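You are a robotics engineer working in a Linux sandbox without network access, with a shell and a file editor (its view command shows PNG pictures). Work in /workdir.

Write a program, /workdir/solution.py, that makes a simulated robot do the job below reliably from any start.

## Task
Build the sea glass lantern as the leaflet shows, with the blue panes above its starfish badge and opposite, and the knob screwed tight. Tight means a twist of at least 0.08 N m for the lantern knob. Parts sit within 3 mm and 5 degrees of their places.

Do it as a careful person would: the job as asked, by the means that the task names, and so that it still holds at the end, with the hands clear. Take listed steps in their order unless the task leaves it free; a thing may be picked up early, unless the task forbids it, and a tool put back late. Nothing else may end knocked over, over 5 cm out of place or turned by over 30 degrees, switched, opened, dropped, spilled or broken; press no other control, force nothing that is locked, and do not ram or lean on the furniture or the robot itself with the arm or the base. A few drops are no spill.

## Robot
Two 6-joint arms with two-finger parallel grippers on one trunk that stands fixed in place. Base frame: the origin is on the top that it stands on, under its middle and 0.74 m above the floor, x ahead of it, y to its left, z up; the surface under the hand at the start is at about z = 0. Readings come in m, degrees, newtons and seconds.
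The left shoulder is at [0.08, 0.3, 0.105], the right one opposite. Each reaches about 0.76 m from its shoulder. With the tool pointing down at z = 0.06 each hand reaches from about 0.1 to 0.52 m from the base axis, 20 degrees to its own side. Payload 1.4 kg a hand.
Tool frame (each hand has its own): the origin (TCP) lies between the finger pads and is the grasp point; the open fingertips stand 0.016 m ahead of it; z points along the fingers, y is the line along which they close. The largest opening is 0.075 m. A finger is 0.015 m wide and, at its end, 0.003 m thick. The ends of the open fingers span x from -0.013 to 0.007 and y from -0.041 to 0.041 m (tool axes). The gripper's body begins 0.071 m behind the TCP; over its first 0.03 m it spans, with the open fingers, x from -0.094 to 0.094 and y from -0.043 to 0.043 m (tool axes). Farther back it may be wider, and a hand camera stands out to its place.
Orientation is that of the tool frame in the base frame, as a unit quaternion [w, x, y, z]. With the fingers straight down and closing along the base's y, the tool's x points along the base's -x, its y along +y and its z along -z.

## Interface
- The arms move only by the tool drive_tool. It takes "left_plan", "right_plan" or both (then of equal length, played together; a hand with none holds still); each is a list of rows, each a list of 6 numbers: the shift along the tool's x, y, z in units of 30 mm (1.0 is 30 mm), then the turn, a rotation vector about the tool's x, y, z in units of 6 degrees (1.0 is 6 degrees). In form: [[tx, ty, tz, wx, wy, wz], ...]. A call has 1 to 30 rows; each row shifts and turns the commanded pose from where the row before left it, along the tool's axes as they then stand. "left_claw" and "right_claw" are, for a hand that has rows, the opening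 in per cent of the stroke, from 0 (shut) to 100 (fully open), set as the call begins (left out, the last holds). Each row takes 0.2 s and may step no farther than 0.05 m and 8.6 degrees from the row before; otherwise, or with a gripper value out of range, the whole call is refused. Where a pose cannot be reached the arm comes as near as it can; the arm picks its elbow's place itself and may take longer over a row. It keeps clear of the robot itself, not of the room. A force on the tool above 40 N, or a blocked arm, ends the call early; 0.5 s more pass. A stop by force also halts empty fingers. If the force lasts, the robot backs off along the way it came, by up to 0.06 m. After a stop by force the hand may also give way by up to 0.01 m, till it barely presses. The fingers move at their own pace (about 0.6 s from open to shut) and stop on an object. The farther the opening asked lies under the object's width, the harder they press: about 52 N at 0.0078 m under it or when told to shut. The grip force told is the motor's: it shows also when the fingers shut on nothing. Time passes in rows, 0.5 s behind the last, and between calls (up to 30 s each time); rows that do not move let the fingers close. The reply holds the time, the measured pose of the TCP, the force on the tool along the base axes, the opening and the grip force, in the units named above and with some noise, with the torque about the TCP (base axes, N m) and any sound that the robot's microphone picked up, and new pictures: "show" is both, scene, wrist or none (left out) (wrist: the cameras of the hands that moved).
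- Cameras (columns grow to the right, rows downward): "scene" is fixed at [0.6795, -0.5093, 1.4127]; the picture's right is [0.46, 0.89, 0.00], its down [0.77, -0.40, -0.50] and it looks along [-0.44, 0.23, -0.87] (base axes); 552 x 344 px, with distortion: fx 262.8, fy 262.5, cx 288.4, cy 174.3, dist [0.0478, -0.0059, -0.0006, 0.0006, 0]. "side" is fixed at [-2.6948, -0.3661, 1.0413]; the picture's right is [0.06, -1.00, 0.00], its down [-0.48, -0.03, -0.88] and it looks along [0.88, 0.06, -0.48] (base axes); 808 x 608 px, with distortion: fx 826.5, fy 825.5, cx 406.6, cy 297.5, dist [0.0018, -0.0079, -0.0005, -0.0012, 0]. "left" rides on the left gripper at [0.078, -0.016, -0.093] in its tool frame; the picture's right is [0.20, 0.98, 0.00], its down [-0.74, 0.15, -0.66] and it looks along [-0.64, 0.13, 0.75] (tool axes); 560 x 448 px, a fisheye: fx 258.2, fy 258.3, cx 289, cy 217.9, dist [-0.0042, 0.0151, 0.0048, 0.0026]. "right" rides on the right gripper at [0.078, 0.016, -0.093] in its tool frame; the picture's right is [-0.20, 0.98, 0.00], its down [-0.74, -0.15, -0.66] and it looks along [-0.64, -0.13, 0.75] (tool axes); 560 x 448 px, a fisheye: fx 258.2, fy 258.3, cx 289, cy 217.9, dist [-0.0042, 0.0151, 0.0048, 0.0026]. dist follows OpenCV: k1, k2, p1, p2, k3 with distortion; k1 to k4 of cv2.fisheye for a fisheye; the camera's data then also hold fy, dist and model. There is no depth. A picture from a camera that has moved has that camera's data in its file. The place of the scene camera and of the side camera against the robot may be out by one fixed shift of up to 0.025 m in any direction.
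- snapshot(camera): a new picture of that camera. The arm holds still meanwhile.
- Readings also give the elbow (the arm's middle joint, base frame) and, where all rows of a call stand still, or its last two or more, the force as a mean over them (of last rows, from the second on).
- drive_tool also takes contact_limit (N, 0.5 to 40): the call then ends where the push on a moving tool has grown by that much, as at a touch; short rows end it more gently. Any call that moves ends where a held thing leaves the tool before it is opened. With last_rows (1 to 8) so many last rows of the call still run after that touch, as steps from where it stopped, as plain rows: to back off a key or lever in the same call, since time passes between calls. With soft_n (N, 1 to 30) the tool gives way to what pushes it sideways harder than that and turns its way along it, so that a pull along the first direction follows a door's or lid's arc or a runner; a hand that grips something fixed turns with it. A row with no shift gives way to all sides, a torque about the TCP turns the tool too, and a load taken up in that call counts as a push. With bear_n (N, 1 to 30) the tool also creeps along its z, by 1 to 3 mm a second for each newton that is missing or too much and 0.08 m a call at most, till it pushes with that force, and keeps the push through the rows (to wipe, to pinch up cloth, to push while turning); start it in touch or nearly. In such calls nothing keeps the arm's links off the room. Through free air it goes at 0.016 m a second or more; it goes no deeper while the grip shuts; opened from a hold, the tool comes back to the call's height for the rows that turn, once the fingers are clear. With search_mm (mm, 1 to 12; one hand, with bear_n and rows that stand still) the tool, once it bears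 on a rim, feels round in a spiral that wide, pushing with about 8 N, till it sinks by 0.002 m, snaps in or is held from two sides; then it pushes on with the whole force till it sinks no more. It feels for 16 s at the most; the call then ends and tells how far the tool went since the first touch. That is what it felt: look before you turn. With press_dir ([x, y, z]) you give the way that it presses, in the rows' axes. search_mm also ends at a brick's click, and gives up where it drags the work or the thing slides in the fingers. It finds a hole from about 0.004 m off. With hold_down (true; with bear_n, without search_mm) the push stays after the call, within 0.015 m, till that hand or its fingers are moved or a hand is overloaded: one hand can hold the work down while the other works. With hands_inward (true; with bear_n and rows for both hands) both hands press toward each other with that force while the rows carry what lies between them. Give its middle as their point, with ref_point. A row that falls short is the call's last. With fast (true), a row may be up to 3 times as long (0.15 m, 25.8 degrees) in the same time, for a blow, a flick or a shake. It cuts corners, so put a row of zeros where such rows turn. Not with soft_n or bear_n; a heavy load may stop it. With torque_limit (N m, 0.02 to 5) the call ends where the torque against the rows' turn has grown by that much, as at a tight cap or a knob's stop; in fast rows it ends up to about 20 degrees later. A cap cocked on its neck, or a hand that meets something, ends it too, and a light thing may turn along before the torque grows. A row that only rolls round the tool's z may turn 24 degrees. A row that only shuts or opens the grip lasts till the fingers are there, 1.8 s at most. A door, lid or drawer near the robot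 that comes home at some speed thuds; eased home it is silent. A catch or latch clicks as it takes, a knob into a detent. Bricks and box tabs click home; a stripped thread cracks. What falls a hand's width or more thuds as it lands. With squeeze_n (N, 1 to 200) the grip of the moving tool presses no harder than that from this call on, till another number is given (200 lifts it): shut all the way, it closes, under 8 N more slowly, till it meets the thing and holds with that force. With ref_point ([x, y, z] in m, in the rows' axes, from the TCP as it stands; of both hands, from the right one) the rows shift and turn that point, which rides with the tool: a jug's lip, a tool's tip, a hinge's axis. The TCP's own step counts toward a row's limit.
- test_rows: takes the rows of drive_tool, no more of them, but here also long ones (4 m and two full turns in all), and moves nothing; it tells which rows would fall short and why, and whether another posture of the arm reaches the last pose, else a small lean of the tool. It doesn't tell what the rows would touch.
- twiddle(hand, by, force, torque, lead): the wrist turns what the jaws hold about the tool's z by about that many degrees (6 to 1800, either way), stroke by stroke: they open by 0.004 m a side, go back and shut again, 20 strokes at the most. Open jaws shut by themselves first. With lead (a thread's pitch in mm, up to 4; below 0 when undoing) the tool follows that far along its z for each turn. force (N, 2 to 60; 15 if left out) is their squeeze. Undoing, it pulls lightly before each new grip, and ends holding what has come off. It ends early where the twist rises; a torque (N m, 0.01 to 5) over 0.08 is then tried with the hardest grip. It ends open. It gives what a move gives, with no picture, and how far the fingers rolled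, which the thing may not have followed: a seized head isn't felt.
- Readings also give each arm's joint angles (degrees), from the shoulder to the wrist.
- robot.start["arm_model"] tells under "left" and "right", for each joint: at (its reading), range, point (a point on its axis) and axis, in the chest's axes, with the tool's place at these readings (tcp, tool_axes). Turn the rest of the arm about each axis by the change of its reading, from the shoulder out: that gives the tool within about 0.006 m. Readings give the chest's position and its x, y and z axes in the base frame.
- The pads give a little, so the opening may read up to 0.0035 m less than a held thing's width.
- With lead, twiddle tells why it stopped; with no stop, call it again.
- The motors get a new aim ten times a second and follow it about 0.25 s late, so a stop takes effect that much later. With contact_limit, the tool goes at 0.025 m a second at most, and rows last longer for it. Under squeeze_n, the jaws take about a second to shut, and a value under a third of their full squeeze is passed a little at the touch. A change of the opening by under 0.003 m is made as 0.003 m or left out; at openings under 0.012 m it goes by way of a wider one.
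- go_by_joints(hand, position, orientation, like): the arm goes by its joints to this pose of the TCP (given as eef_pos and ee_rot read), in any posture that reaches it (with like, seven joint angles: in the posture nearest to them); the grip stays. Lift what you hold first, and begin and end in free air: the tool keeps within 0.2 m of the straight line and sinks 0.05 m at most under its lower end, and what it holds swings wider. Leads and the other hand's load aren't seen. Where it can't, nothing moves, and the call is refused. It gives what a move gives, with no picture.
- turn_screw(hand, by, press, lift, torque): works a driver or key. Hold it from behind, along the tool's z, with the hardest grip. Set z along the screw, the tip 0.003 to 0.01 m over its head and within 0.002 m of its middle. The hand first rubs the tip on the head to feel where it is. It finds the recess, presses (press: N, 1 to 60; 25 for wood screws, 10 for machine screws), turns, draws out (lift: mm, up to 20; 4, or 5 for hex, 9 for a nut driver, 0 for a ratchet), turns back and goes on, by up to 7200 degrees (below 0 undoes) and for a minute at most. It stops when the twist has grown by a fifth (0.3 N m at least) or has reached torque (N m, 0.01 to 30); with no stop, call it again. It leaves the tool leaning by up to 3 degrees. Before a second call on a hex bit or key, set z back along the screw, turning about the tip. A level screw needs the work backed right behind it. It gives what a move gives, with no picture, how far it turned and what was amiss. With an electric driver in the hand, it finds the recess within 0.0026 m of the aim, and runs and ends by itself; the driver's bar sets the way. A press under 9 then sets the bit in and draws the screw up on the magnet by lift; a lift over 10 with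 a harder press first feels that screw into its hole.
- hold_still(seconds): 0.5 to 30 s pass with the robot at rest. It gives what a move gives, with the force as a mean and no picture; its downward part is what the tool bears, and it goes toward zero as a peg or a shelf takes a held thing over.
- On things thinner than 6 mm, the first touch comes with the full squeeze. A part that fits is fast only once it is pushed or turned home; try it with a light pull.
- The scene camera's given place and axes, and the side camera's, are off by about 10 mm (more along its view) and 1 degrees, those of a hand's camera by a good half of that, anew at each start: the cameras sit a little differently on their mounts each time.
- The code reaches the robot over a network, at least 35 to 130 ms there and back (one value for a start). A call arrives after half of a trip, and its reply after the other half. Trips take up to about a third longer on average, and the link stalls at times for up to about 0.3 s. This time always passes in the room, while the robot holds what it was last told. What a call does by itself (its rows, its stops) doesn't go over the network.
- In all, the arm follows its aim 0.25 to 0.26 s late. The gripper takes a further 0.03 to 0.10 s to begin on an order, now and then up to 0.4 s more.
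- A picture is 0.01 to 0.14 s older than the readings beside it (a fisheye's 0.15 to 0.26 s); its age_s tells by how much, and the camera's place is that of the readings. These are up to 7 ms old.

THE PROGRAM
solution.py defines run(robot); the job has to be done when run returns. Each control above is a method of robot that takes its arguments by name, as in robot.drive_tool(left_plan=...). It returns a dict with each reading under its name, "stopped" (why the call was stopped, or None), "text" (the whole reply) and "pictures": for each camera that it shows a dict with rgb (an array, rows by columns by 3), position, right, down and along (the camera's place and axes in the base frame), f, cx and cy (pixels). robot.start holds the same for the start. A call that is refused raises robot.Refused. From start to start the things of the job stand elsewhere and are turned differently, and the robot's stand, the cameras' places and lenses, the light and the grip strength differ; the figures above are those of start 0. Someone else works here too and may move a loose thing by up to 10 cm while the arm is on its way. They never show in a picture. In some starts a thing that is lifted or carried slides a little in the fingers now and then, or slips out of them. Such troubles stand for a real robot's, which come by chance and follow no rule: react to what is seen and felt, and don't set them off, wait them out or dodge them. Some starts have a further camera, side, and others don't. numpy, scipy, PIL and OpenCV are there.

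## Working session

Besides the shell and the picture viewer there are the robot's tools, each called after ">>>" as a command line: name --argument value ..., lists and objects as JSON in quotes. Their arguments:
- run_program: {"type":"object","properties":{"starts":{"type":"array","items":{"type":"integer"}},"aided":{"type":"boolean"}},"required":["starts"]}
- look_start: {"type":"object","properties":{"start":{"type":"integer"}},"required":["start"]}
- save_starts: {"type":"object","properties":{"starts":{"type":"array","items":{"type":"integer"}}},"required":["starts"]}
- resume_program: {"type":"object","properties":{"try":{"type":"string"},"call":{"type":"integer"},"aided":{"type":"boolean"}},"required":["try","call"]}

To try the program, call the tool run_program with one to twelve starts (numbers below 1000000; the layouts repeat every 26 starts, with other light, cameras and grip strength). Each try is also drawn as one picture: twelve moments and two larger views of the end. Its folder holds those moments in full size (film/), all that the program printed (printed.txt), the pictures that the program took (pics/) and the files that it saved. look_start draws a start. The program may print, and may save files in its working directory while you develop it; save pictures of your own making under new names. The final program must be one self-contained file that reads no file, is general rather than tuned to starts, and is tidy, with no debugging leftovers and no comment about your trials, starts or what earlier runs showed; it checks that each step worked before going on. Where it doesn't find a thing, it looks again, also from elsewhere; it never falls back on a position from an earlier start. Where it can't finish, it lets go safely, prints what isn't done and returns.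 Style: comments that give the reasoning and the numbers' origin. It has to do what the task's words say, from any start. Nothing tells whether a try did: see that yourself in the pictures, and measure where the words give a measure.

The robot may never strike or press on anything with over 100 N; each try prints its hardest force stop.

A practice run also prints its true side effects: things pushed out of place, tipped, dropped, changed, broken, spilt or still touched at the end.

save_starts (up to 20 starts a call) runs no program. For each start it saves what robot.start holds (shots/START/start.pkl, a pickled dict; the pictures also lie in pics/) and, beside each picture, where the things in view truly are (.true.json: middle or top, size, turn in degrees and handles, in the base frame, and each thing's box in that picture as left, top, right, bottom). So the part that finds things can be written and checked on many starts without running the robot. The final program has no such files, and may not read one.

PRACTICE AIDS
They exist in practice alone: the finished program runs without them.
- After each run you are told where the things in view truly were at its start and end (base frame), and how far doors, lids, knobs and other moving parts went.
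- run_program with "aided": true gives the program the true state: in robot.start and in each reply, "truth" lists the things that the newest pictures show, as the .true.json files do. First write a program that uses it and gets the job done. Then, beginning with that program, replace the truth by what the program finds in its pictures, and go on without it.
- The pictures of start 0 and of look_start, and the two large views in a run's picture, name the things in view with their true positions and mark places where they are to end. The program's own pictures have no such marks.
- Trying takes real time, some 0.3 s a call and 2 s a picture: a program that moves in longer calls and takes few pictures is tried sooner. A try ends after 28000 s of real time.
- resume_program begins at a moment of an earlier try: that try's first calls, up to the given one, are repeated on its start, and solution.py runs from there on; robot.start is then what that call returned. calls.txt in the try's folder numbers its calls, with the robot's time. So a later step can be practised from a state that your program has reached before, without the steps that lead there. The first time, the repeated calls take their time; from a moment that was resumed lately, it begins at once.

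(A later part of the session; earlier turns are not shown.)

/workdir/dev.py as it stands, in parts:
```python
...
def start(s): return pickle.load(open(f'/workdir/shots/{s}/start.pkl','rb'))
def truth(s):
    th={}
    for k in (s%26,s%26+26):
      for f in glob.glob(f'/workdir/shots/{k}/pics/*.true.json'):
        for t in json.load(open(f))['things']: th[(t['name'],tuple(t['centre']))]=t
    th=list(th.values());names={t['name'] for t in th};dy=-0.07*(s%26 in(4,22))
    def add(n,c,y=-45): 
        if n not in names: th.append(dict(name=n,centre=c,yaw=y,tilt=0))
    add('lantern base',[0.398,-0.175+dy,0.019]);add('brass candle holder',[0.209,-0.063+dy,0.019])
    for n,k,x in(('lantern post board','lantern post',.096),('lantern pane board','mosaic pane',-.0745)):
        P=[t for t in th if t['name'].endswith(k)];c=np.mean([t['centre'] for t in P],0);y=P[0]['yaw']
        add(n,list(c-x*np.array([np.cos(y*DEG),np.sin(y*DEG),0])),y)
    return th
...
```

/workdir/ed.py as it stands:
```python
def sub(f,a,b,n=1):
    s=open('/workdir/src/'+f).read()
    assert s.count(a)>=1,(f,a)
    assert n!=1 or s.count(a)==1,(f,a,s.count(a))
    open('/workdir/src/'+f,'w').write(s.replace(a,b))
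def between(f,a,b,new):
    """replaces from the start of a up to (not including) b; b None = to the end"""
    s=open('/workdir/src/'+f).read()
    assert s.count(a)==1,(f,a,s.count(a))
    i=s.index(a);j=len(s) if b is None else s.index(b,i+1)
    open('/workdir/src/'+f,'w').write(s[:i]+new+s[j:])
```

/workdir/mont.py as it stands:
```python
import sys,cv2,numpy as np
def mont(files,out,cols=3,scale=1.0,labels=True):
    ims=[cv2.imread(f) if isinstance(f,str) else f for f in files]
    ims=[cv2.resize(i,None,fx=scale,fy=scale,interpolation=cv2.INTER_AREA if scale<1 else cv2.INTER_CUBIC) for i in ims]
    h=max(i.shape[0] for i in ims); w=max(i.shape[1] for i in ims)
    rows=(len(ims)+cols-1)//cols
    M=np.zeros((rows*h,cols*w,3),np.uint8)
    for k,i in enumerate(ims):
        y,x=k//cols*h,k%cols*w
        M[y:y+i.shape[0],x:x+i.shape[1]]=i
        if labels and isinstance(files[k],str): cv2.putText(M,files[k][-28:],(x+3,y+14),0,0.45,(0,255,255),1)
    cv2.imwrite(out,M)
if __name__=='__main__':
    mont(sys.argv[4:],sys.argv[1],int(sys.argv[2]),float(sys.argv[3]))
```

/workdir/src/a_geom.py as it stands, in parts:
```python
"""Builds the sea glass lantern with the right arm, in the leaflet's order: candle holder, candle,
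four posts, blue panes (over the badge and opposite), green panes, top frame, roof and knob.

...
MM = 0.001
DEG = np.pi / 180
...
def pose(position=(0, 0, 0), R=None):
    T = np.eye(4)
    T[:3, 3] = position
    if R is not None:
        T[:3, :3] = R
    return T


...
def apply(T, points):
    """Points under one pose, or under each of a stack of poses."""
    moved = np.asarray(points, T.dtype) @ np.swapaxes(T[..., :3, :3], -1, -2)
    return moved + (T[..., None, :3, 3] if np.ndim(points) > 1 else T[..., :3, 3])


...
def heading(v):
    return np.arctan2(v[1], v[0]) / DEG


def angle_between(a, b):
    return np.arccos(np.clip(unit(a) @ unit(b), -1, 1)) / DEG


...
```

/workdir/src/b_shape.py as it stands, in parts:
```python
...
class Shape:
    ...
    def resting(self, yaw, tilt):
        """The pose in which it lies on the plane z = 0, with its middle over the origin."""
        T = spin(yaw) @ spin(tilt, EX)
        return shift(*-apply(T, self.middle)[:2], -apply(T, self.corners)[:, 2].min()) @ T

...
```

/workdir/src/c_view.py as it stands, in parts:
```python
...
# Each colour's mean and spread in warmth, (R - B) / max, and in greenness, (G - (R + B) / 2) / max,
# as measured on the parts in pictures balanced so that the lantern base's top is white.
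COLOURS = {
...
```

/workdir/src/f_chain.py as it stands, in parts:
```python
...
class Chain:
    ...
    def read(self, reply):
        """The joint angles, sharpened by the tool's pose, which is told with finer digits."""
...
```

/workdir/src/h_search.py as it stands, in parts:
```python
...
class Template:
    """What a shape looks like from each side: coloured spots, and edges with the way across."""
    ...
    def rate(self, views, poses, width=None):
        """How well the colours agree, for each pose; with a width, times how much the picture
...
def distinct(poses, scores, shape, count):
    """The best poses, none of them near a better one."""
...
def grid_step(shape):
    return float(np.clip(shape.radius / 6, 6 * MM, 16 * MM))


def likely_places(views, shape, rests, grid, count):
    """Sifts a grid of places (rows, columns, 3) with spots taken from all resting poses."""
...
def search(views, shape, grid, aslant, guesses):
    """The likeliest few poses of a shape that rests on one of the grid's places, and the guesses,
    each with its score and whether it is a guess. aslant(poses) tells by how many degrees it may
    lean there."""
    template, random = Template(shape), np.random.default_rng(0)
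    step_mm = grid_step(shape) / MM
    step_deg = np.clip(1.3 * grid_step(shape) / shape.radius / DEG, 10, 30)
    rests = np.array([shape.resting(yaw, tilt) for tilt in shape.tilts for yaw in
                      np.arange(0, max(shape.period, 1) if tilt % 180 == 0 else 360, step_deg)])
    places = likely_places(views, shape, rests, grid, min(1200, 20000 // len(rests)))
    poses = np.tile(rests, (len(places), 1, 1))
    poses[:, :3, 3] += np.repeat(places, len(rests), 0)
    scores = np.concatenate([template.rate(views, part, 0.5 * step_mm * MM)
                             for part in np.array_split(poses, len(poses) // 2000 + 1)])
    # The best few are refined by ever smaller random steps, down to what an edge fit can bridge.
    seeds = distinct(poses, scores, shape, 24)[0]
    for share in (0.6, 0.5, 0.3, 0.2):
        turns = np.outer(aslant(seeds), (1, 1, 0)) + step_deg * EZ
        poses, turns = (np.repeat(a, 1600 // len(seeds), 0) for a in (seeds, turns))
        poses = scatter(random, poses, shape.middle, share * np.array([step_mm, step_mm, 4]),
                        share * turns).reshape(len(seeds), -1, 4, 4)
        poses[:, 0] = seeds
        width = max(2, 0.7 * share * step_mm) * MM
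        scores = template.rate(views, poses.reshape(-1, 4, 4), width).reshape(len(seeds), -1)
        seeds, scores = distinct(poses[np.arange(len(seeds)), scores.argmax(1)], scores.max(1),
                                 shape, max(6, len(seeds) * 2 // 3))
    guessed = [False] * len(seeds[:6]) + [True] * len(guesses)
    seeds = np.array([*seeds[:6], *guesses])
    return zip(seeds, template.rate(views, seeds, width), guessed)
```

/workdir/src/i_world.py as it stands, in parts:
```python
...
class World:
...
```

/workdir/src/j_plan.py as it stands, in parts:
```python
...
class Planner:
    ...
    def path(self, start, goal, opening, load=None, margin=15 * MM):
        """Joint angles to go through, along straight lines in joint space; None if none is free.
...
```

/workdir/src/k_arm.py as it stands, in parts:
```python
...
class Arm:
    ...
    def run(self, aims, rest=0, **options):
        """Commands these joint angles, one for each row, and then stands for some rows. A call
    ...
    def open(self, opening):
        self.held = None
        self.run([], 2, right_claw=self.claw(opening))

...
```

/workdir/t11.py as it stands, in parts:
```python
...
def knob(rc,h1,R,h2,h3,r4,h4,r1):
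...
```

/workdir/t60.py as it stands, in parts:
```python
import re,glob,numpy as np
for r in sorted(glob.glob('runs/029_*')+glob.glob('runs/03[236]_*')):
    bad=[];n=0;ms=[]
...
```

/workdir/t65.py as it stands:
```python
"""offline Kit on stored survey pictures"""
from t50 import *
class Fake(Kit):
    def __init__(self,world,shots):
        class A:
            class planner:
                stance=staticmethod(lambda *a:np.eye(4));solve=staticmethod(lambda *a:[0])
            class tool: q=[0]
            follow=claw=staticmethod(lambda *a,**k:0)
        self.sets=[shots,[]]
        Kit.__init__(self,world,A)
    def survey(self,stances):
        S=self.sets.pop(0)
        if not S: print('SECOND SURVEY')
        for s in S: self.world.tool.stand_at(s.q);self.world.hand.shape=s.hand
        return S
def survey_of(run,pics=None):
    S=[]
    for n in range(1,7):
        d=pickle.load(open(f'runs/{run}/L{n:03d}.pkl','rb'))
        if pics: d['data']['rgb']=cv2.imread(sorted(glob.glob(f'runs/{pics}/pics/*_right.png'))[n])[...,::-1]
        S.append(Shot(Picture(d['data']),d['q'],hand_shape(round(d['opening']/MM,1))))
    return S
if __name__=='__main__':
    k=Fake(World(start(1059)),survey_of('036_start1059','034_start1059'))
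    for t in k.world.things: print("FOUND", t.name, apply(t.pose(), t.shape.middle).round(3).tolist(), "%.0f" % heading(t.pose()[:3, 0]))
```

```bash
cd /workdir && cat > t66.py <<'EOF'
"""offline Kit over stored surveys with several search seeds: python t66.py part nparts seed..."""
from t65 import *
import t65,t50,dev
LOG=[]
def dbg(*a): LOG.append(' '.join(map(str,a)))
dev.debug=dbg
_rng=np.random.default_rng
OFFSET=[0]
def rng(seed=None): return _rng(seed+1000*OFFSET[0])
np.random.default_rng=rng
_seek=World.seek
def seek(self,shape,*a,**k):
    n=len(LOG);t=time.process_time();f=_seek(self,shape,*a,**k)
    L=[l for l in LOG[n:] if 'seed' in l]
    rows=sorted([(float(l.split()[-1]),float(l.split()[-3]),float(l.split()[-5])) for l in L],reverse=True)
    self.log.append((f and apply(f[0],shape.middle),rows,time.process_time()-t))
    return f
World.seek=seek
NAMES={'base':'lantern base','roof':'roof','top frame':'frame','pane board':'pane board','post board':'post board','candle holder':'candle holder','candle':'candle','knob':'knob'}
def check(run,pics=None):
    s=int(run.split('start')[1]);w=World(start(s));w.log=[]
    try: k=Fake(w,survey_of(run,pics))
    except Exception as e:
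        print(run,'EXC',repr(e));return
    th=truth(s);out=''
    for t in w.things:
        if t.name not in NAMES: continue
        c=apply(t.pose(),t.shape.middle)
        T=[x for x in th if x['name'].endswith(NAMES[t.name])]
        err=min([np.linalg.norm((c-x['centre'])[:2]) for x in T],default=-1e-3)/MM
        lg=min([l for l in w.log if l[0] is not None],key=lambda l:np.linalg.norm(l[0]-c))
        top=lg[1][0]
        out+=' %s %s%.0f m%.2f w%.1f t%.0f|'%(t.name.replace(' ','')[:5] if t.name!='candle holder' else 'holdr','BAD' if err>30 else '',err,top[1],top[0],lg[2])
    print(run,OFFSET[0],out,flush=True)
if __name__=='__main__':
    runs=[(os.path.basename(r),None) for r in sorted(glob.glob('runs/03[236]_*'))]+[('036_start1059','034_start1059'),('036_start1050','034_start1050')]
    part,n=int(sys.argv[1]),int(sys.argv[2])
    for seed in map(int,sys.argv[3:]):
        OFFSET[0]=seed
        for r in runs[part::n]: check(*r)
EOF
export OMP_NUM_THREADS=1 OPENBLAS_NUM_THREADS=1
(timeout 560 python t66.py 0 2 1 > /tmp/a0.txt 2>&1 & timeout 560 python t66.py 1 2 1 > /tmp/a1.txt 2>&1; wait); cat /tmp/a0.txt /tmp/a1.txt | cut -c1-260
```

```text
032_start208 1  base 11 m0.90 w1.2 t0| roof 16 m0.90 w6.3 t1| topfr 9 m0.98 w8.2 t1| paneb 7 m0.81 w3.3 t3| postb 15 m0.85 w5.9 t4| holdr 9 m0.93 w3.2 t2| candl 9 m0.96 w4.8 t2| knob 16 m0.98 w6.7 t2|
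032_start211 1  base 18 m0.93 w3.7 t0| roof 24 m0.93 w7.2 t2| topfr 18 m0.99 w10.1 t2| paneb 16 m0.65 w1.4 t3| postb 26 m0.93 w7.2 t2| holdr 12 m0.94 w3.5 t2| candl 11 m1.00 w5.1 t2| knob 18 m0.90 w3.9 t2|
032_start218 1  base 7 m0.90 w3.3 t0| roof 8 m0.90 w6.9 t1| topfr 8 m0.93 w7.0 t1| paneb 7 m0.85 w4.0 t3| postb 6 m0.84 w6.2 t4| holdr 8 m0.89 w3.1 t2| candl 7 m0.97 w5.1 t2| knob 8 m0.85 w2.7 t2|
032_start224 1  base 3 m0.93 w3.9 t0| roof 5 m0.94 w8.8 t1| topfr 4 m0.98 w8.1 t2| paneb 4 m0.90 w5.3 t3| postb 6 m0.94 w9.9 t4| holdr 3 m0.94 w3.8 t2| candl 0 m0.97 w5.1 t2| knob BAD467 m0.81 w1.8 t2|
032_start227 1  base 6 m0.88 w3.0 t0| roof 5 m0.86 w6.0 t1| topfr 4 m0.96 w7.0 t1| paneb BAD517 m0.56 w0.9 t3| postb 5 m0.56 w0.9 t3| holdr 7 m0.90 w3.4 t2| candl 6 m0.98 w3.3 t2| knob 6 m0.86 w2.7 t2|
032_start230 1  base 19 m0.95 w4.1 t0| roof 21 m0.91 w7.5 t1| topfr 21 m0.98 w10.6 t1| paneb 20 m0.90 w5.8 t3| postb 18 m0.86 w6.2 t4| holdr 20 m0.95 w4.1 t2| candl 20 m1.00 w3.5 t2| knob 17 m0.99 w6.1 t2|
033_start210 1  base 7 m0.92 w3.8 t0| roof 8 m0.92 w7.8 t2| topfr 8 m0.98 w9.3 t2| paneb 9 m0.86 w4.7 t3| postb 8 m0.89 w7.3 t4| holdr 7 m0.93 w3.4 t2| candl 8 m0.98 w4.8 t2| knob 8 m0.99 w5.2 t2|
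033_start214 1  base 10 m0.93 w3.6 t0| roof 12 m0.95 w8.5 t1| topfr 9 m0.97 w9.6 t1| paneb 8 m0.86 w4.5 t3| postb 11 m0.91 w8.9 t4| holdr 9 m0.93 w3.7 t2| candl 8 m0.97 w5.8 t2| knob 11 m0.99 w5.2 t2|
033_start216 1  base 2 m0.89 w3.1 t0| roof 1 m0.88 w5.8 t1| topfr 3 m0.93 w6.5 t2| paneb 3 m0.80 w3.3 t3| postb 1 m0.82 w5.1 t4| holdr 5 m0.93 w3.3 t2| candl 2 m0.96 w4.7 t2| knob 6 m0.94 w3.9 t2|
033_start220 1  base 18 m0.90 w3.1 t0| roof 20 m0.89 w6.8 t2| topfr 22 m0.97 w7.5 t2| paneb 21 m0.82 w3.3 t3| postb 17 m0.84 w6.0 t4| holdr 20 m0.90 w3.2 t2| candl 18 m0.95 w4.4 t2| knob 13 m0.97 w5.4 t2|
033_start222 1  base 5 m0.91 w3.2 t0| roof 9 m0.92 w7.5 t1| topfr 4 m0.96 w7.4 t1| paneb 4 m0.86 w4.2 t3| postb 8 m0.88 w7.6 t4| holdr 2 m0.91 w3.3 t2| candl 3 m0.95 w4.1 t2| knob 8 m0.98 w5.2 t2|
033_start225 1  base BAD30 m0.89 w2.5 t0| roof BAD33 m0.90 w6.5 t1| topfr BAD35 m0.96 w8.7 t1| paneb BAD36 m0.63 w1.2 t3| postb BAD30 m0.90 w6.5 t1| holdr BAD32 m0.94 w3.2 t2| candl BAD30 m0.97 w5.1 t2| knob 27 m0.98 w6.2 t2|
036_start1050 1  base 5 m0.90 w2.5 t0| roof 6 m0.93 w7.5 t1| topfr 5 m0.95 w8.6 t2| paneb 5 m0.89 w5.4 t3| postb 5 m0.91 w8.8 t4| holdr 6 m0.93 w3.4 t2| candl 5 m0.97 w5.7 t2| knob 8 m0.83 w3.1 t2|
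036_start1059 1  base 5 m0.89 w2.6 t0| roof 6 m0.83 w5.3 t2| topfr 1 m0.94 w6.3 t2| paneb 3 m0.83 w4.2 t3| postb 7 m0.80 w4.7 t4| holdr 3 m0.89 w2.9 t2| candl 3 m0.96 w3.3 t2| knob 5 m0.88 w2.9 t2|
032_start209 1  base 1 m0.92 w3.1 t0| roof 3 m0.91 w7.1 t1| topfr 3 m0.97 w7.4 t1| paneb 3 m0.87 w4.3 t3| postb 4 m0.86 w6.8 t4| holdr 3 m0.88 w2.9 t2| candl 2 m0.97 w4.4 t2| knob 3 m0.98 w7.2 t2|
032_start212 1  base 12 m0.94 w4.0 t0| roof 14 m0.90 w6.5 t1| topfr 11 m0.98 w10.9 t1| paneb 11 m0.88 w5.3 t3| postb 14 m0.84 w6.1 t4| holdr 15 m0.89 w2.3 t2| candl 11 m0.94 w4.2 t2| knob BAD376 m0.76 w1.9 t2|
032_start219 1  base 18 m0.90 w2.5 t0| roof 25 m0.92 w7.6 t1| topfr 13 m0.98 w9.3 t1| paneb 10 m0.86 w4.5 t3| postb 25 m0.87 w6.6 t4| holdr 11 m0.91 w3.3 t2| candl 12 m0.96 w5.3 t2| knob 23 m0.98 w4.6 t2|
032_start226 1  base 11 m0.93 w3.1 t0| roof 17 m0.92 w7.5 t1| topfr 11 m0.98 w8.8 t1| paneb 9 m0.86 w4.5 t3| postb 18 m0.87 w7.1 t4| holdr 5 m1.00 w4.4 t2| candl 7 m0.96 w5.5 t2| knob 14 m0.95 w5.1 t2|
032_start228 1  base 11 m0.92 w3.6 t0| roof 14 m0.92 w7.7 t1| topfr 11 m0.97 w8.5 t1| paneb 11 m0.88 w5.0 t3| postb 15 m0.87 w7.2 t4| holdr 9 m0.94 w3.7 t2| candl 10 m0.96 w5.1 t2| knob 15 m0.99 w4.9 t2|
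032_start233 1  base 17 m0.93 w3.3 t0| roof 25 m0.92 w7.5 t1| topfr 16 m0.97 w8.3 t1| paneb 14 m0.89 w4.9 t3| postb 25 m0.91 w8.5 t3| holdr 12 m0.94 w3.3 t2| candl 8 m0.99 w3.6 t2| knob 19 m0.99 w7.5 t2|
033_start213 1  base 7 m0.92 w2.6 t0| roof 6 m0.92 w6.8 t1| topfr 8 m0.97 w8.5 t2| paneb 8 m0.88 w4.7 t3| postb 8 m0.89 w7.6 t4| holdr 8 m0.90 w3.1 t2| candl 7 m0.98 w4.8 t2| knob 8 m0.99 w5.9 t2|
033_start215 1  base 12 m0.91 w3.6 t0| roof 16 m0.90 w7.7 t1| topfr 9 m0.99 w10.6 t1| paneb 8 m0.88 w5.0 t3| postb 16 m0.88 w7.2 t4| holdr 9 m0.94 w4.0 t2| candl 10 m0.96 w4.6 t2| knob BAD460 m0.76 w1.8 t2|
033_start217 1  base 6 m0.92 w4.0 t0| roof 9 m0.94 w7.4 t1| topfr 4 m0.96 w9.5 t2| paneb 4 m0.87 w4.7 t3| postb 8 m0.91 w7.5 t4| holdr 4 m0.94 w3.5 t2| candl 4 m0.99 w5.7 t2| knob 8 m0.99 w6.4 t2|
033_start221 1  base 13 m0.93 w3.2 t0| roof 12 m0.93 w7.8 t2| topfr 12 m0.98 w7.5 t1| paneb 13 m0.88 w4.5 t3| postb 14 m0.91 w8.0 t4| holdr 13 m0.89 w2.7 t2| candl 13 m0.99 w4.8 t2| knob 14 m0.99 w5.3 t2|
033_start223 1  base 4 m0.93 w3.4 t0| roof 4 m0.94 w8.0 t1| topfr 3 m0.98 w7.3 t1| paneb 4 m0.90 w5.0 t3| postb 5 m0.92 w8.6 t3| holdr 4 m0.93 w3.6 t2| candl 5 m0.99 w4.6 t2| knob 6 m0.99 w7.3 t2|
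033_start244 1  base 6 m0.92 w3.7 t0| roof 7 m0.93 w7.5 t1| topfr 6 m0.94 w7.5 t2| paneb 5 m0.86 w4.5 t3| postb 5 m0.89 w6.7 t4| holdr 6 m0.91 w3.3 t2| candl 6 m0.96 w4.8 t2| knob 8 m0.85 w2.9 t2|
036_start1059 1  base 5 m0.88 w2.6 t0| roof 8 m0.84 w5.2 t2| topfr 3 m0.94 w7.3 t1| paneb 3 m0.84 w4.3 t3| postb 9 m0.81 w4.9 t4| holdr 3 m0.93 w3.2 t2| candl 3 m0.95 w3.3 t2| knob 8 m0.88 w2.8 t2|
036_start1050 1  base 5 m0.90 w2.5 t0| roof 6 m0.93 w7.5 t2| topfr 5 m0.95 w8.4 t1| paneb 5 m0.91 w6.1 t3| postb 5 m0.92 w8.7 t4| holdr 6 m0.94 w3.5 t2| candl 6 m0.97 w5.8 t2| knob 7 m0.85 w3.2 t2|
```

```bash
cd /workdir && cat > t67.py <<'EOF'
from t66 import *
import dev
def diag(run,seeds,pics=None):
    s=int(run.split('start')[1]);OFFSET[0]=0
    calls=[]
    _s=dev.search
    def spy(views,shape,grid,aslant,guesses):
        calls.append((views,shape,grid,aslant));return _s(views,shape,grid,aslant,guesses)
    dev.search=spy
    w=World(start(s));w.log=[];k=Fake(w,survey_of(run,pics));dev.search=_s
    for name in('pane','post'):
        T=k.racks[name].pose()
        views,shape,grid,aslant=[c for c in calls if c[1].rough==4 and c[1].period==360][name=='post']
        for seed in seeds:
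            OFFSET[0]=seed
            template=Template(shape);step_mm=16
            rests=np.array([shape.resting(y,0) for y in np.arange(0,360,10)])
            places=likely_places(views,shape,rests,grid,100000)
            mid=apply(T,shape.middle)-apply(rests[0],shape.middle)
            d=np.linalg.norm((places-mid)[:,:2],axis=1)
            rank=np.flatnonzero(d<0.014).min()
            poses=np.tile(rests,(555,1,1));poses[:,:3,3]+=np.repeat(places[:555],36,0)
            sc=np.concatenate([template.rate(views,p,0.008) for p in np.array_split(poses,10)])
            near=(np.linalg.norm(apply(poses,shape.middle)[:,:2]-apply(T,shape.middle)[:2],axis=1)<0.02)&(poses[:,:3,0]@T[:3,0]>0.98)
            D,S=distinct(poses,sc,shape,24)
            dn=np.linalg.norm(apply(D,shape.middle)[:,:2]-apply(T,shape.middle)[:2],axis=1)
            print(run,name,seed,'place rank',rank,'true %.3f best near %.3f top'%(template.rate(views,T[None],0.008)[0],sc[near].max(initial=0)),S[:3],'nearest seed %.0f mm dyaw %.0f'%(dn.min()/MM,angle_between(D[dn.argmin()][:3,0],T[:3,0])),'k',dn.argmin())
for r in('032_start211','032_start227','033_start225','036_start1059'): diag(r,[0,1,2,3])
EOF
export OMP_NUM_THREADS=1 OPENBLAS_NUM_THREADS=1; timeout 560 python t67.py
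```

```text
032_start211 pane 0 place rank 188 true 0.351 best near 0.349 top [0.349 0.242 0.214] nearest seed 3 mm dyaw 5 k 0
032_start211 pane 1 place rank 116 true 0.343 best near 0.301 top [0.301 0.26  0.197] nearest seed 14 mm dyaw 5 k 0
032_start211 pane 2 place rank 308 true 0.346 best near 0.326 top [0.326 0.204 0.202] nearest seed 3 mm dyaw 5 k 0
032_start211 pane 3 place rank 572 true 0.325 best near 0.000 top [0.259 0.204 0.197] nearest seed 30 mm dyaw 5 k 1
032_start211 post 0 place rank 29 true 0.355 best near 0.339 top [0.339 0.24  0.214] nearest seed 11 mm dyaw 5 k 0
032_start211 post 1 place rank 10 true 0.332 best near 0.328 top [0.328 0.217 0.214] nearest seed 11 mm dyaw 5 k 0
032_start211 post 2 place rank 3 true 0.368 best near 0.337 top [0.337 0.233 0.198] nearest seed 11 mm dyaw 5 k 0
032_start211 post 3 place rank 58 true 0.355 best near 0.303 top [0.303 0.205 0.202] nearest seed 11 mm dyaw 5 k 0
032_start227 pane 0 place rank 717 true 0.346 best near 0.258 top [0.26  0.254 0.197] nearest seed 31 mm dyaw 15 k 1
032_start227 pane 1 place rank 61 true 0.372 best near 0.319 top [0.319 0.202 0.191] nearest seed 13 mm dyaw 5 k 0
032_start227 pane 2 place rank 591 true 0.337 best near 0.322 top [0.322 0.22  0.217] nearest seed 18 mm dyaw 5 k 0
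032_start227 pane 3 place rank 421 true 0.288 best near 0.274 top [0.274 0.206 0.197] nearest seed 5 mm dyaw 5 k 0
032_start227 post 0 place rank 41 true 0.374 best near 0.327 top [0.327 0.238 0.226] nearest seed 7 mm dyaw 5 k 0
032_start227 post 1 place rank 3 true 0.361 best near 0.327 top [0.327 0.23  0.218] nearest seed 7 mm dyaw 5 k 0
032_start227 post 2 place rank 9 true 0.375 best near 0.337 top [0.337 0.221 0.214] nearest seed 7 mm dyaw 5 k 0
032_start227 post 3 place rank 52 true 0.369 best near 0.300 top [0.3   0.227 0.22 ] nearest seed 7 mm dyaw 5 k 0
033_start225 pane 0 place rank 141 true 0.323 best near 0.316 top [0.316 0.228 0.198] nearest seed 5 mm dyaw 6 k 0
033_start225 pane 1 place rank 50 true 0.331 best near 0.291 top [0.293 0.217 0.198] nearest seed 19 mm dyaw 14 k 0
033_start225 pane 2 place rank 123 true 0.292 best near 0.282 top [0.282 0.224 0.193] nearest seed 5 mm dyaw 6 k 0
033_start225 pane 3 place rank 644 true 0.341 best near 0.241 top [0.27  0.204 0.189] nearest seed 25 mm dyaw 16 k 0
033_start225 post 0 place rank 4 true 0.349 best near 0.342 top [0.342 0.219 0.205] nearest seed 12 mm dyaw 4 k 0
033_start225 post 1 place rank 5 true 0.329 best near 0.319 top [0.319 0.206 0.185] nearest seed 12 mm dyaw 4 k 0
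033_start225 post 2 place rank 7 true 0.361 best near 0.358 top [0.358 0.228 0.208] nearest seed 12 mm dyaw 4 k 0
033_start225 post 3 place rank 51 true 0.349 best near 0.335 top [0.335 0.217 0.214] nearest seed 12 mm dyaw 6 k 0
036_start1059 pane 0 place rank 360 true 0.348 best near 0.344 top [0.344 0.242 0.209] nearest seed 7 mm dyaw 5 k 0
036_start1059 pane 1 place rank 83 true 0.388 best near 0.323 top [0.323 0.197 0.19 ] nearest seed 7 mm dyaw 5 k 0
036_start1059 pane 2 place rank 315 true 0.368 best near 0.283 top [0.283 0.216 0.197] nearest seed 10 mm dyaw 5 k 0
036_start1059 pane 3 place rank 373 true 0.338 best near 0.306 top [0.306 0.213 0.207] nearest seed 7 mm dyaw 5 k 0
036_start1059 post 0 place rank 16 true 0.352 best near 0.333 top [0.333 0.236 0.224] nearest seed 5 mm dyaw 5 k 0
036_start1059 post 1 place rank 8 true 0.328 best near 0.321 top [0.321 0.232 0.206] nearest seed 11 mm dyaw 5 k 0
036_start1059 post 2 place rank 8 true 0.360 best near 0.340 top [0.34  0.206 0.205] nearest seed 5 mm dyaw 5 k 0
036_start1059 post 3 place rank 53 true 0.346 best near 0.336 top [0.336 0.217 0.206] nearest seed 11 mm dyaw 5 k 0
```

```bash
cd /workdir && for r in 032_start224 032_start212 033_start215; do echo == $r; grep -n -E "refind knob|TROUBLE" runs/$r/log.txt | head -5; awk '/blueness/{exit} {print}' runs/$r/log.txt | tail -7 | cut -c1-150; python - <<EOF
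from dev import *
print([(t['name'],t['centre'],t.get('tilt')) for t in truth(int("$r".split('start')[1])) if 'knob' in t['name']])
EOF
done
```

```text
== 032_start224
214:TROUBLE the candle is not where it was
800:refind knob moved 0.0 tilt 0 at [0.499, -0.387, 0.024]
stripe 29 flipped 6
  seed [ 0.5  -0.39  0.01] tilt 1 colour 0.38 match 0.99 worth 6.63
  seed [ 0.51 -0.4   0.02] tilt 67 colour 0.30 match 0.93 worth 3.97
  seed [ 0.51 -0.39  0.03] tilt 105 colour 0.25 match 0.86 worth 3.16
  seed [ 0.03 -0.04  0.01] tilt 1 colour 0.22 match 0.39 worth 0.06
  seed [ 0.03 -0.04 -0.  ] tilt 2 colour 0.21 match 0.31 worth 0.01
  seed [ 0.04 -0.01 -0.  ] tilt 2 colour 0.21 match 0.51 worth 0.17
[('lantern knob', [0.496, -0.381, 0.024], 0)]
== 032_start212
702:refind knob moved 2.2 tilt 2 at [0.442, -0.391, 0.025]
  seed [ 0.23 -0.23  0.02] tilt 76 colour 0.28 match 0.58 worth 0.59
  seed [ 0.44 -0.39  0.01] tilt 1 colour 0.36 match 0.99 worth 5.84
  seed [ 0.46 -0.41  0.02] tilt 89 colour 0.25 match 0.81 worth 2.40
  seed [ 0.01 -0.04  0.  ] tilt 1 colour 0.20 match 0.36 worth 0.04
  seed [ 0.44 -0.4   0.04] tilt 146 colour 0.18 match 0.73 worth 1.50
  seed [ 0.45 -0.39  0.04] tilt 146 colour 0.18 match 0.68 worth 1.31
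  seed [ 0.38 -0.78  0.02] tilt 92 colour 0.17 match 0.55 worth 0.22
[('lantern knob', [0.455, -0.383, 0.024], 0)]
== 033_start215
692:refind knob moved 6.2 tilt 18 at [0.467, -0.408, 0.03]
699:TROUBLE the knob is not where it was
733:refind knob moved 2.7 tilt 12 at [0.468, -0.408, 0.026]
  seed [ 0.23 -0.12  0.03] tilt 91 colour 0.25 match 0.64 worth 0.77
  seed [ 0.48 -0.41  0.02] tilt 44 colour 0.40 match 0.99 worth 4.53
  seed [ 0.47 -0.4   0.01] tilt 20 colour 0.35 match 0.99 worth 5.02
  seed [0.03 0.01 0.01] tilt 75 colour 0.26 match 0.69 worth 0.72
  seed [0.03 0.23 0.01] tilt 71 colour 0.23 match 0.63 worth 0.36
  seed [0.04 0.22 0.01] tilt 72 colour 0.23 match 0.61 worth 0.34
  seed [ 0.02 -0.03  0.  ] tilt 2 colour 0.23 match 0.41 worth 0.10
[('lantern knob', [0.481, -0.398, 0.024], 0)]
```

```bash
cd /workdir && cat > t68.py <<'EOF'
from t66 import *
import dev
def diag(run,seeds,pics=None):
    s=int(run.split('start')[1]);OFFSET[0]=0
    calls=[]
    _s=dev.search
    def spy(views,shape,grid,aslant,guesses):
        calls.append((views,shape,grid,aslant));return _s(views,shape,grid,aslant,guesses)
    dev.search=spy
    w=World(start(s));w.log=[];k=Fake(w,survey_of(run,pics));dev.search=_s
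    T=k.knob.pose();views,shape,grid,aslant=calls[-1]
    c=apply(T,shape.middle)
    for seed in seeds:
        OFFSET[0]=seed
        template=Template(shape)
        step_deg = np.clip(1.3 * grid_step(shape) / shape.radius / DEG, 10, 30)
        rests = np.array([shape.resting(yaw, tilt) for tilt in shape.tilts for yaw in np.arange(0, max(shape.period, 1) if tilt % 180 == 0 else 360, step_deg)])
        N=min(1200,20000//len(rests))
        places=likely_places(views,shape,rests,grid,100000)
        d=np.linalg.norm((places-c)[:,:2],axis=1)
        rank=np.flatnonzero(d<0.006).min()
        poses=np.tile(rests,(N,1,1));poses[:,:3,3]+=np.repeat(places[:N],len(rests),0)
        sc=np.concatenate([template.rate(views,p,0.003) for p in np.array_split(poses,10)])
        D,S=distinct(poses,sc,shape,24)
        dn=np.linalg.norm(apply(D,shape.middle)[:,:2]-c[:2],axis=1)
        print(run,seed,'N',N,len(rests),'place rank',rank,'true %.3f top'%(template.rate(views,T[None],0.003)[0]),S[:3],'nearest seed %.0f mm'%(dn.min()/MM),'k',dn.argmin(), 'top place',places[0])
for r in('032_start224','032_start212','033_start215'): diag(r,[0,1,2,3])
EOF
export OMP_NUM_THREADS=1 OPENBLAS_NUM_THREADS=1; timeout 560 python t68.py; sed -n 1,89p src/c_view.py
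```

```text
032_start224 0 N 400 50 place rank 9576 true 0.389 top [0.243 0.22  0.217] nearest seed 7 mm k 19 top place [ 0.494 -0.38   0.008]
032_start224 1 N 400 50 place rank 22 true 0.378 top [0.364 0.247 0.232] nearest seed 1 mm k 0 top place [0.458 0.298 0.   ]
032_start224 2 N 400 50 place rank 9560 true 0.404 top [0.252 0.24  0.216] nearest seed 7 mm k 1 top place [0.482 0.298 0.   ]
032_start224 3 N 400 50 place rank 9568 true 0.370 top [0.247 0.217 0.216] nearest seed 7 mm k 0 top place [0.452 0.298 0.   ]
032_start212 0 N 400 50 place rank 73 true 0.353 top [0.281 0.206 0.205] nearest seed 4 mm k 0 top place [0.44  0.202 0.   ]
032_start212 1 N 400 50 place rank 225 true 0.355 top [0.302 0.217 0.216] nearest seed 4 mm k 0 top place [0.458 0.232 0.   ]
032_start212 2 N 400 50 place rank 270 true 0.374 top [0.316 0.213 0.21 ] nearest seed 4 mm k 0 top place [ 0.422 -0.794  0.   ]
032_start212 3 N 400 50 place rank 159 true 0.325 top [0.296 0.275 0.22 ] nearest seed 4 mm k 0 top place [0.476 0.214 0.   ]
033_start215 0 N 400 50 place rank 42 true 0.403 top [0.344 0.243 0.241] nearest seed 2 mm k 0 top place [0.47  0.298 0.   ]
033_start215 1 N 400 50 place rank 176 true 0.390 top [0.356 0.23  0.226] nearest seed 2 mm k 0 top place [0.47  0.298 0.   ]
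033_start215 2 N 400 50 place rank 90 true 0.406 top [0.359 0.29  0.233] nearest seed 2 mm k 0 top place [0.464 0.298 0.   ]
033_start215 3 N 400 50 place rank 16 true 0.367 top [0.343 0.243 0.235] nearest seed 2 mm k 0 top place [0.47  0.298 0.   ]
# ----------------------------------------------------------------------------------------------
# Pictures of a hand's fisheye camera.
# ----------------------------------------------------------------------------------------------

# Each colour's mean and spread in warmth, (R - B) / max, and in greenness, (G - (R + B) / 2) / max,
# as measured on the parts in pictures balanced so that the lantern base's top is white.
COLOURS = {
    "pale": [(0.0, 0.09, 0.0, 0.04)],
    "cream": [(0.11, 0.08, 0.02, 0.035)],
    "slate": [(-0.12, 0.16, 0.0, 0.04)],
    "wood": [(0.28, 0.07, 0.03, 0.025)],
    "brass": [(0.72, 0.2, 0.09, 0.07), (0.33, 0.12, 0.135, 0.04)],      # dull, and shining
    "flame": [(0.48, 0.12, 0.04, 0.04)],
    "teal": [(-0.3, 0.1, 0.135, 0.05)],
    "blue": [(-0.5, 0.25, -0.03, 0.06)],
    "green": [(0.05, 0.12, 0.33, 0.15)],
}
COLOURS["glass"] = COLOURS["blue"] + COLOURS["green"]


class Picture:
    def __init__(self, data):
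        self.focal = np.array([data["f"], data.get("fy", data["f"])])
        self.centre = np.array([data["cx"], data["cy"]])
        self.dist = np.array(data["dist"], float)
        self.rgb = np.asarray(data["rgb"], np.float32)[..., :3]
        # Edges are sought in brightness and two colour differences. Shading and wood grain
        # hardly show in the latter, so they count a little more.
        mix = np.array([[0.3, 0.5, 0.2], [0.9, -0.9, 0], [0.45, 0.45, -0.9]], np.float32)
        self.channels = self.rgb @ mix.T
        rows, columns = np.indices(self.rgb.shape[:2])
        lit = cv2.blur(self.rgb.max(2), (3, 3)) > 12
        rim = np.hypot(columns - self.centre[0], rows - self.centre[1]) > 0.95 * self.focal[0]
        self.valid = cv2.erode((lit | ~rim).astype(np.uint8), np.ones((7, 7), np.uint8),
                               borderValue=0, borderType=cv2.BORDER_CONSTANT)

    def colours(self, white):
        """How well each pixel agrees with each of the colours, from 0 to 1."""
        r, g, b = np.moveaxis(cv2.GaussianBlur(self.rgb, (0, 0), 0.8) / np.float32(white), 2, 0)
        top = np.maximum(np.maximum(r, g), b) + 1e-3
        warm, green = (r - b) / top, (g - (r + b) / 2) / top
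        return np.stack([np.max([np.exp(-0.5 * (((warm - w) / dw) ** 2 + ((green - n) / dn) ** 2) ** 2 / 3)
                                 for w, dw, n, dn in kinds], 0) for kinds in COLOURS.values()], 2)

    def project(self, X):
        """Pixels of points given in the camera's axes."""
        r = np.hypot(X[..., 0], X[..., 1]) + 1e-12
        t = np.minimum(np.arctan2(r, X[..., 2]), 1.6)
        t2, k = t * t, self.dist
        scale = t * (1 + t2 * (k[0] + t2 * (k[1] + t2 * (k[2] + t2 * k[3])))) / r
        return self.centre + self.focal * X[..., :2] * scale[..., None]

    def rays(self, pixels):
        xy = (np.asarray(pixels, float) - self.centre) / self.focal
        d = np.linalg.norm(xy, axis=-1) + 1e-12
        t, k = d, self.dist
        for _ in range(8):
            t2 = t * t
            t = d / (1 + t2 * (k[0] + t2 * (k[1] + t2 * (k[2] + t2 * k[3]))))
        return np.concatenate([xy * (np.sin(t) / d)[..., None], np.cos(t)[..., None]], -1)

    def at(self, image, pixels):
        """The image's values at the nearest pixels; zero outside."""
        x, y = np.rint(pixels[..., 0]).astype(int), np.rint(pixels[..., 1]).astype(int)
        inside = (x >= 0) & (y >= 0) & (x < image.shape[1]) & (y < image.shape[0])
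        values = image[np.where(inside, y, 0), np.where(inside, x, 0)]
        values[~inside] = 0
        return values

    def peaks(self, pixels, normals, dark, reach):
        """The sharpest steps within `reach` pixels across each edge point: their offsets and
        their strengths (0 to 1). A step of the wrong sense counts as none."""
        across = np.arange(-2 * reach - 3, 2 * reach + 4) / 2
        total = 0
        for along in (-1.2, 0, 1.2):
            spots = (pixels + along * normals[:, ::-1] * (1, -1))[:, None] \
                + across[:, None] * normals[:, None]
            total = total + cv2.remap(self.channels, spots.astype(np.float32), None,
                                      cv2.INTER_CUBIC, borderMode=cv2.BORDER_REPLICATE)
        kernel = np.array([[-0.5, -1.5, -2, 0, 2, 1.5, 0.5]], np.float32) / 19.5
        change = cv2.filter2D(total, -1, kernel)[:, 3:-3]           # grey levels per pixel
        size = np.where(change[..., 0] * dark[:, None] > 0, 0, np.linalg.norm(change, axis=2))
        before, top, after = size[:, :-2], size[:, 1:-1], size[:, 2:]
        where = across[4:-4] + 0.25 * (before - after) / np.minimum(before - 2 * top + after, -1e-6)
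        # Grain gives steps of about 1.5; a plain edge gives 5 to 40.
        strength = ((top > before) & (top >= after)) * np.clip((top - 1.5) / (top + 5), 0, 1)
        best = np.argsort(-strength, 1)[:, :2 + reach // 3]
        return (np.take_along_axis(a, best, 1).astype(np.float32)
                for a in (where.clip(-reach, reach), strength))
```

```bash
cd /workdir && cat > t69.py <<'EOF'
from t66 import *
for run in('032_start224','032_start212','033_start215'):
  for seed in (0,1):
    OFFSET[0]=seed;LOG.clear()
    s=int(run.split('start')[1]);w=World(start(s));w.log=[];k=Fake(w,survey_of(run))
    print(run,seed)
    for t in w.things:
        if t.name in('leaflet','knob','post board'): print('  ',t.name,apply(t.pose(),t.shape.middle),'%.0f'%heading(t.pose()[:3,0]))
    print('   leaflet',w.log[1] if len(w.log)==9 else [l[1][:2] for l in w.log[:4]])
    if seed: print('\n'.join([l for l in LOG if 'seed' in l][-6:]))
EOF
export OMP_NUM_THREADS=1 OPENBLAS_NUM_THREADS=1; timeout 560 python t69.py
```

```text
032_start224 0
   leaflet [0.561 0.042 0.133] -45
   post board [ 0.582 -0.33   0.012] -45
   knob [ 0.5   -0.385  0.023] 26
   leaflet (array([0.562, 0.039, 0.135]), [(4.55, 0.98, 0.39), (1.88, 0.88, 0.4), (1.56, 0.86, 0.39), (0.78, 0.7, 0.3), (0.6, 0.67, 0.31), (0.38, 0.53, 0.35)], 1.696556072)
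032_start224 1
   leaflet [0.777 0.208 0.133] 112
   post board [ 0.58  -0.322  0.012] -44
   knob [0.7   0.039 0.016] -72
   leaflet (array([0.785, 0.204, 0.131]), [(1.56, 0.88, 0.33), (1.53, 0.85, 0.39), (1.41, 0.72, 0.32), (0.62, 0.65, 0.35), (0.41, 0.63, 0.27), (0.2, 0.45, 0.33)], 1.696875642000002)
  seed [0.452 0.046 0.009] tilt 70 colour 0.29 match 0.69 worth 1.28
  seed [0.416 0.08  0.012] tilt 72 colour 0.29 match 0.73 worth 1.53
  seed [0.443 0.041 0.016] tilt 70 colour 0.27 match 0.73 worth 1.54
  seed [0.409 0.087 0.009] tilt 71 colour 0.27 match 0.58 worth 0.67
  seed [0.699 0.041 0.014] tilt 74 colour 0.26 match 0.81 worth 1.82
  seed [ 0.615 -0.113  0.011] tilt 70 colour 0.22 match 0.55 worth 0.55
032_start212 0
   leaflet [ 0.559 -0.036  0.133] -46
   post board [ 0.567 -0.404  0.012] -45
   knob [ 0.443 -0.388  0.023] 14
   leaflet (array([ 0.559, -0.034,  0.134]), [(4.65, 0.97, 0.4), (1.59, 0.97, 0.37), (1.33, 0.92, 0.3), (1.17, 0.76, 0.32), (0.87, 0.7, 0.33)], 2.0516172390000023)
032_start212 1
   leaflet [0.772 0.184 0.132] 138
   post board [ 0.566 -0.405  0.012] -45
   knob [ 0.412 -0.01   0.016] -41
   leaflet (array([0.768, 0.185, 0.131]), [(1.81, 1.0, 0.31), (1.33, 0.69, 0.3), (1.3, 0.78, 0.36), (1.19, 0.76, 0.35), (1.15, 0.78, 0.3), (0.09, 0.41, 0.3)], 1.7992753409999978)
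  seed [ 0.422 -0.001  0.013] tilt 68 colour 0.32 match 0.76 worth 1.94
  seed [ 0.453 -0.033  0.012] tilt 69 colour 0.26 match 0.62 worth 0.98
  seed [ 0.437 -0.018  0.015] tilt 73 colour 0.26 match 0.67 worth 1.14
  seed [ 0.444 -0.018  0.013] tilt 73 colour 0.24 match 0.71 worth 1.15
  seed [0.36  0.062 0.011] tilt 72 colour 0.24 match 0.49 worth 0.41
  seed [ 0.544 -0.131  0.013] tilt 71 colour 0.23 match 0.46 worth 0.31
033_start215 0
   leaflet [0.569 0.039 0.133] -48
   post board [ 0.569 -0.338  0.012] -44
   knob [ 0.47  -0.406  0.026] -107
   leaflet (array([0.565, 0.042, 0.135]), [(4.11, 0.98, 0.37), (1.03, 0.75, 0.35), (0.78, 0.71, 0.3), (0.75, 0.7, 0.34), (0.15, 0.53, 0.23), (0.14, 0.38, 0.28)], 1.9333380249999976)
033_start215 1
   leaflet [0.777 0.152 0.133] 146
   post board [ 0.567 -0.339  0.012] -44
   knob [0.427 0.059 0.015] -51
   leaflet (array([0.786, 0.147, 0.138]), [(1.42, 0.83, 0.36), (0.83, 0.69, 0.36), (0.76, 0.71, 0.33), (0.57, 0.65, 0.29), (0.56, 0.71, 0.26), (0.51, 0.63, 0.33)], 1.8742394709999957)
  seed [0.432 0.066 0.012] tilt 69 colour 0.32 match 0.76 worth 1.84
  seed [0.434 0.078 0.013] tilt 72 colour 0.32 match 0.71 worth 1.50
  seed [0.438 0.074 0.006] tilt 71 colour 0.32 match 0.72 worth 1.64
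  seed [0.436 0.065 0.016] tilt 72 colour 0.30 match 0.75 worth 1.66
  seed [0.372 0.136 0.01 ] tilt 70 colour 0.28 match 0.57 worth 0.66
  seed [0.472 0.052 0.014] tilt 71 colour 0.27 match 0.70 worth 1.30
```

```bash
cd /workdir && grep -n "loose" src/b_shape.py && cp -r src old/src_ctx14 && python - <<'EOF'
from ed import *
sub('h_search.py',"""    places = likely_places(views, shape, rests, grid, min(1200, 20000 // len(rests)))
""","""    # A large thing looks too different from turn to turn for a sifting, so all places are tried.
    places = likely_places(views, shape, rests, grid, min(1200, 30000 // len(rests))) if shape.loose \\
        else grid.reshape(-1, 3)
""")
sub('h_search.py',"""    for share in (0.6, 0.5, 0.3, 0.2):""","""    for share in (0.6, 0.5, 0.4, 0.3, 0.2):""")
sub('h_search.py',"np.repeat(a, 1600 // len(seeds), 0)","np.repeat(a, 3200 // len(seeds), 0)")
s=open('t66.py').read()
s=s.replace("NAMES={'base'","NAMES={'leaflet':'leaflet','base'")
s=s.replace("err=min([np.linalg.norm((c-x['centre'])[:2]) for x in T],default=-1e-3)/MM","""B=[x for x in th if x['name']=='lantern base'][0]['centre'];cb=k.base.pose()[:3,3]
        if t.name=='leaflet': T=[dict(centre=np.array(B)+(0.163,0.212,0))]
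        err=min([np.linalg.norm((c-cb+B-x['centre'])[:2]) for x in T],default=-1e-3)/MM""")
open('t66.py','w').write(s)
EOF
export OMP_NUM_THREADS=1 OPENBLAS_NUM_THREADS=1
(python t66.py 0 2 1 > /tmp/a0.txt 2>&1 & python t66.py 1 2 1 > /tmp/a1.txt 2>&1; wait); cat /tmp/a0.txt /tmp/a1.txt | cut -c1-260
```

```text
111:        self.loose = self.radius < 0.1      # a part, not the base, a board or the leaflet
Still running in the background as job /tmp/bash_jobs.1000/0891eca11d1e (pid 18557).
```

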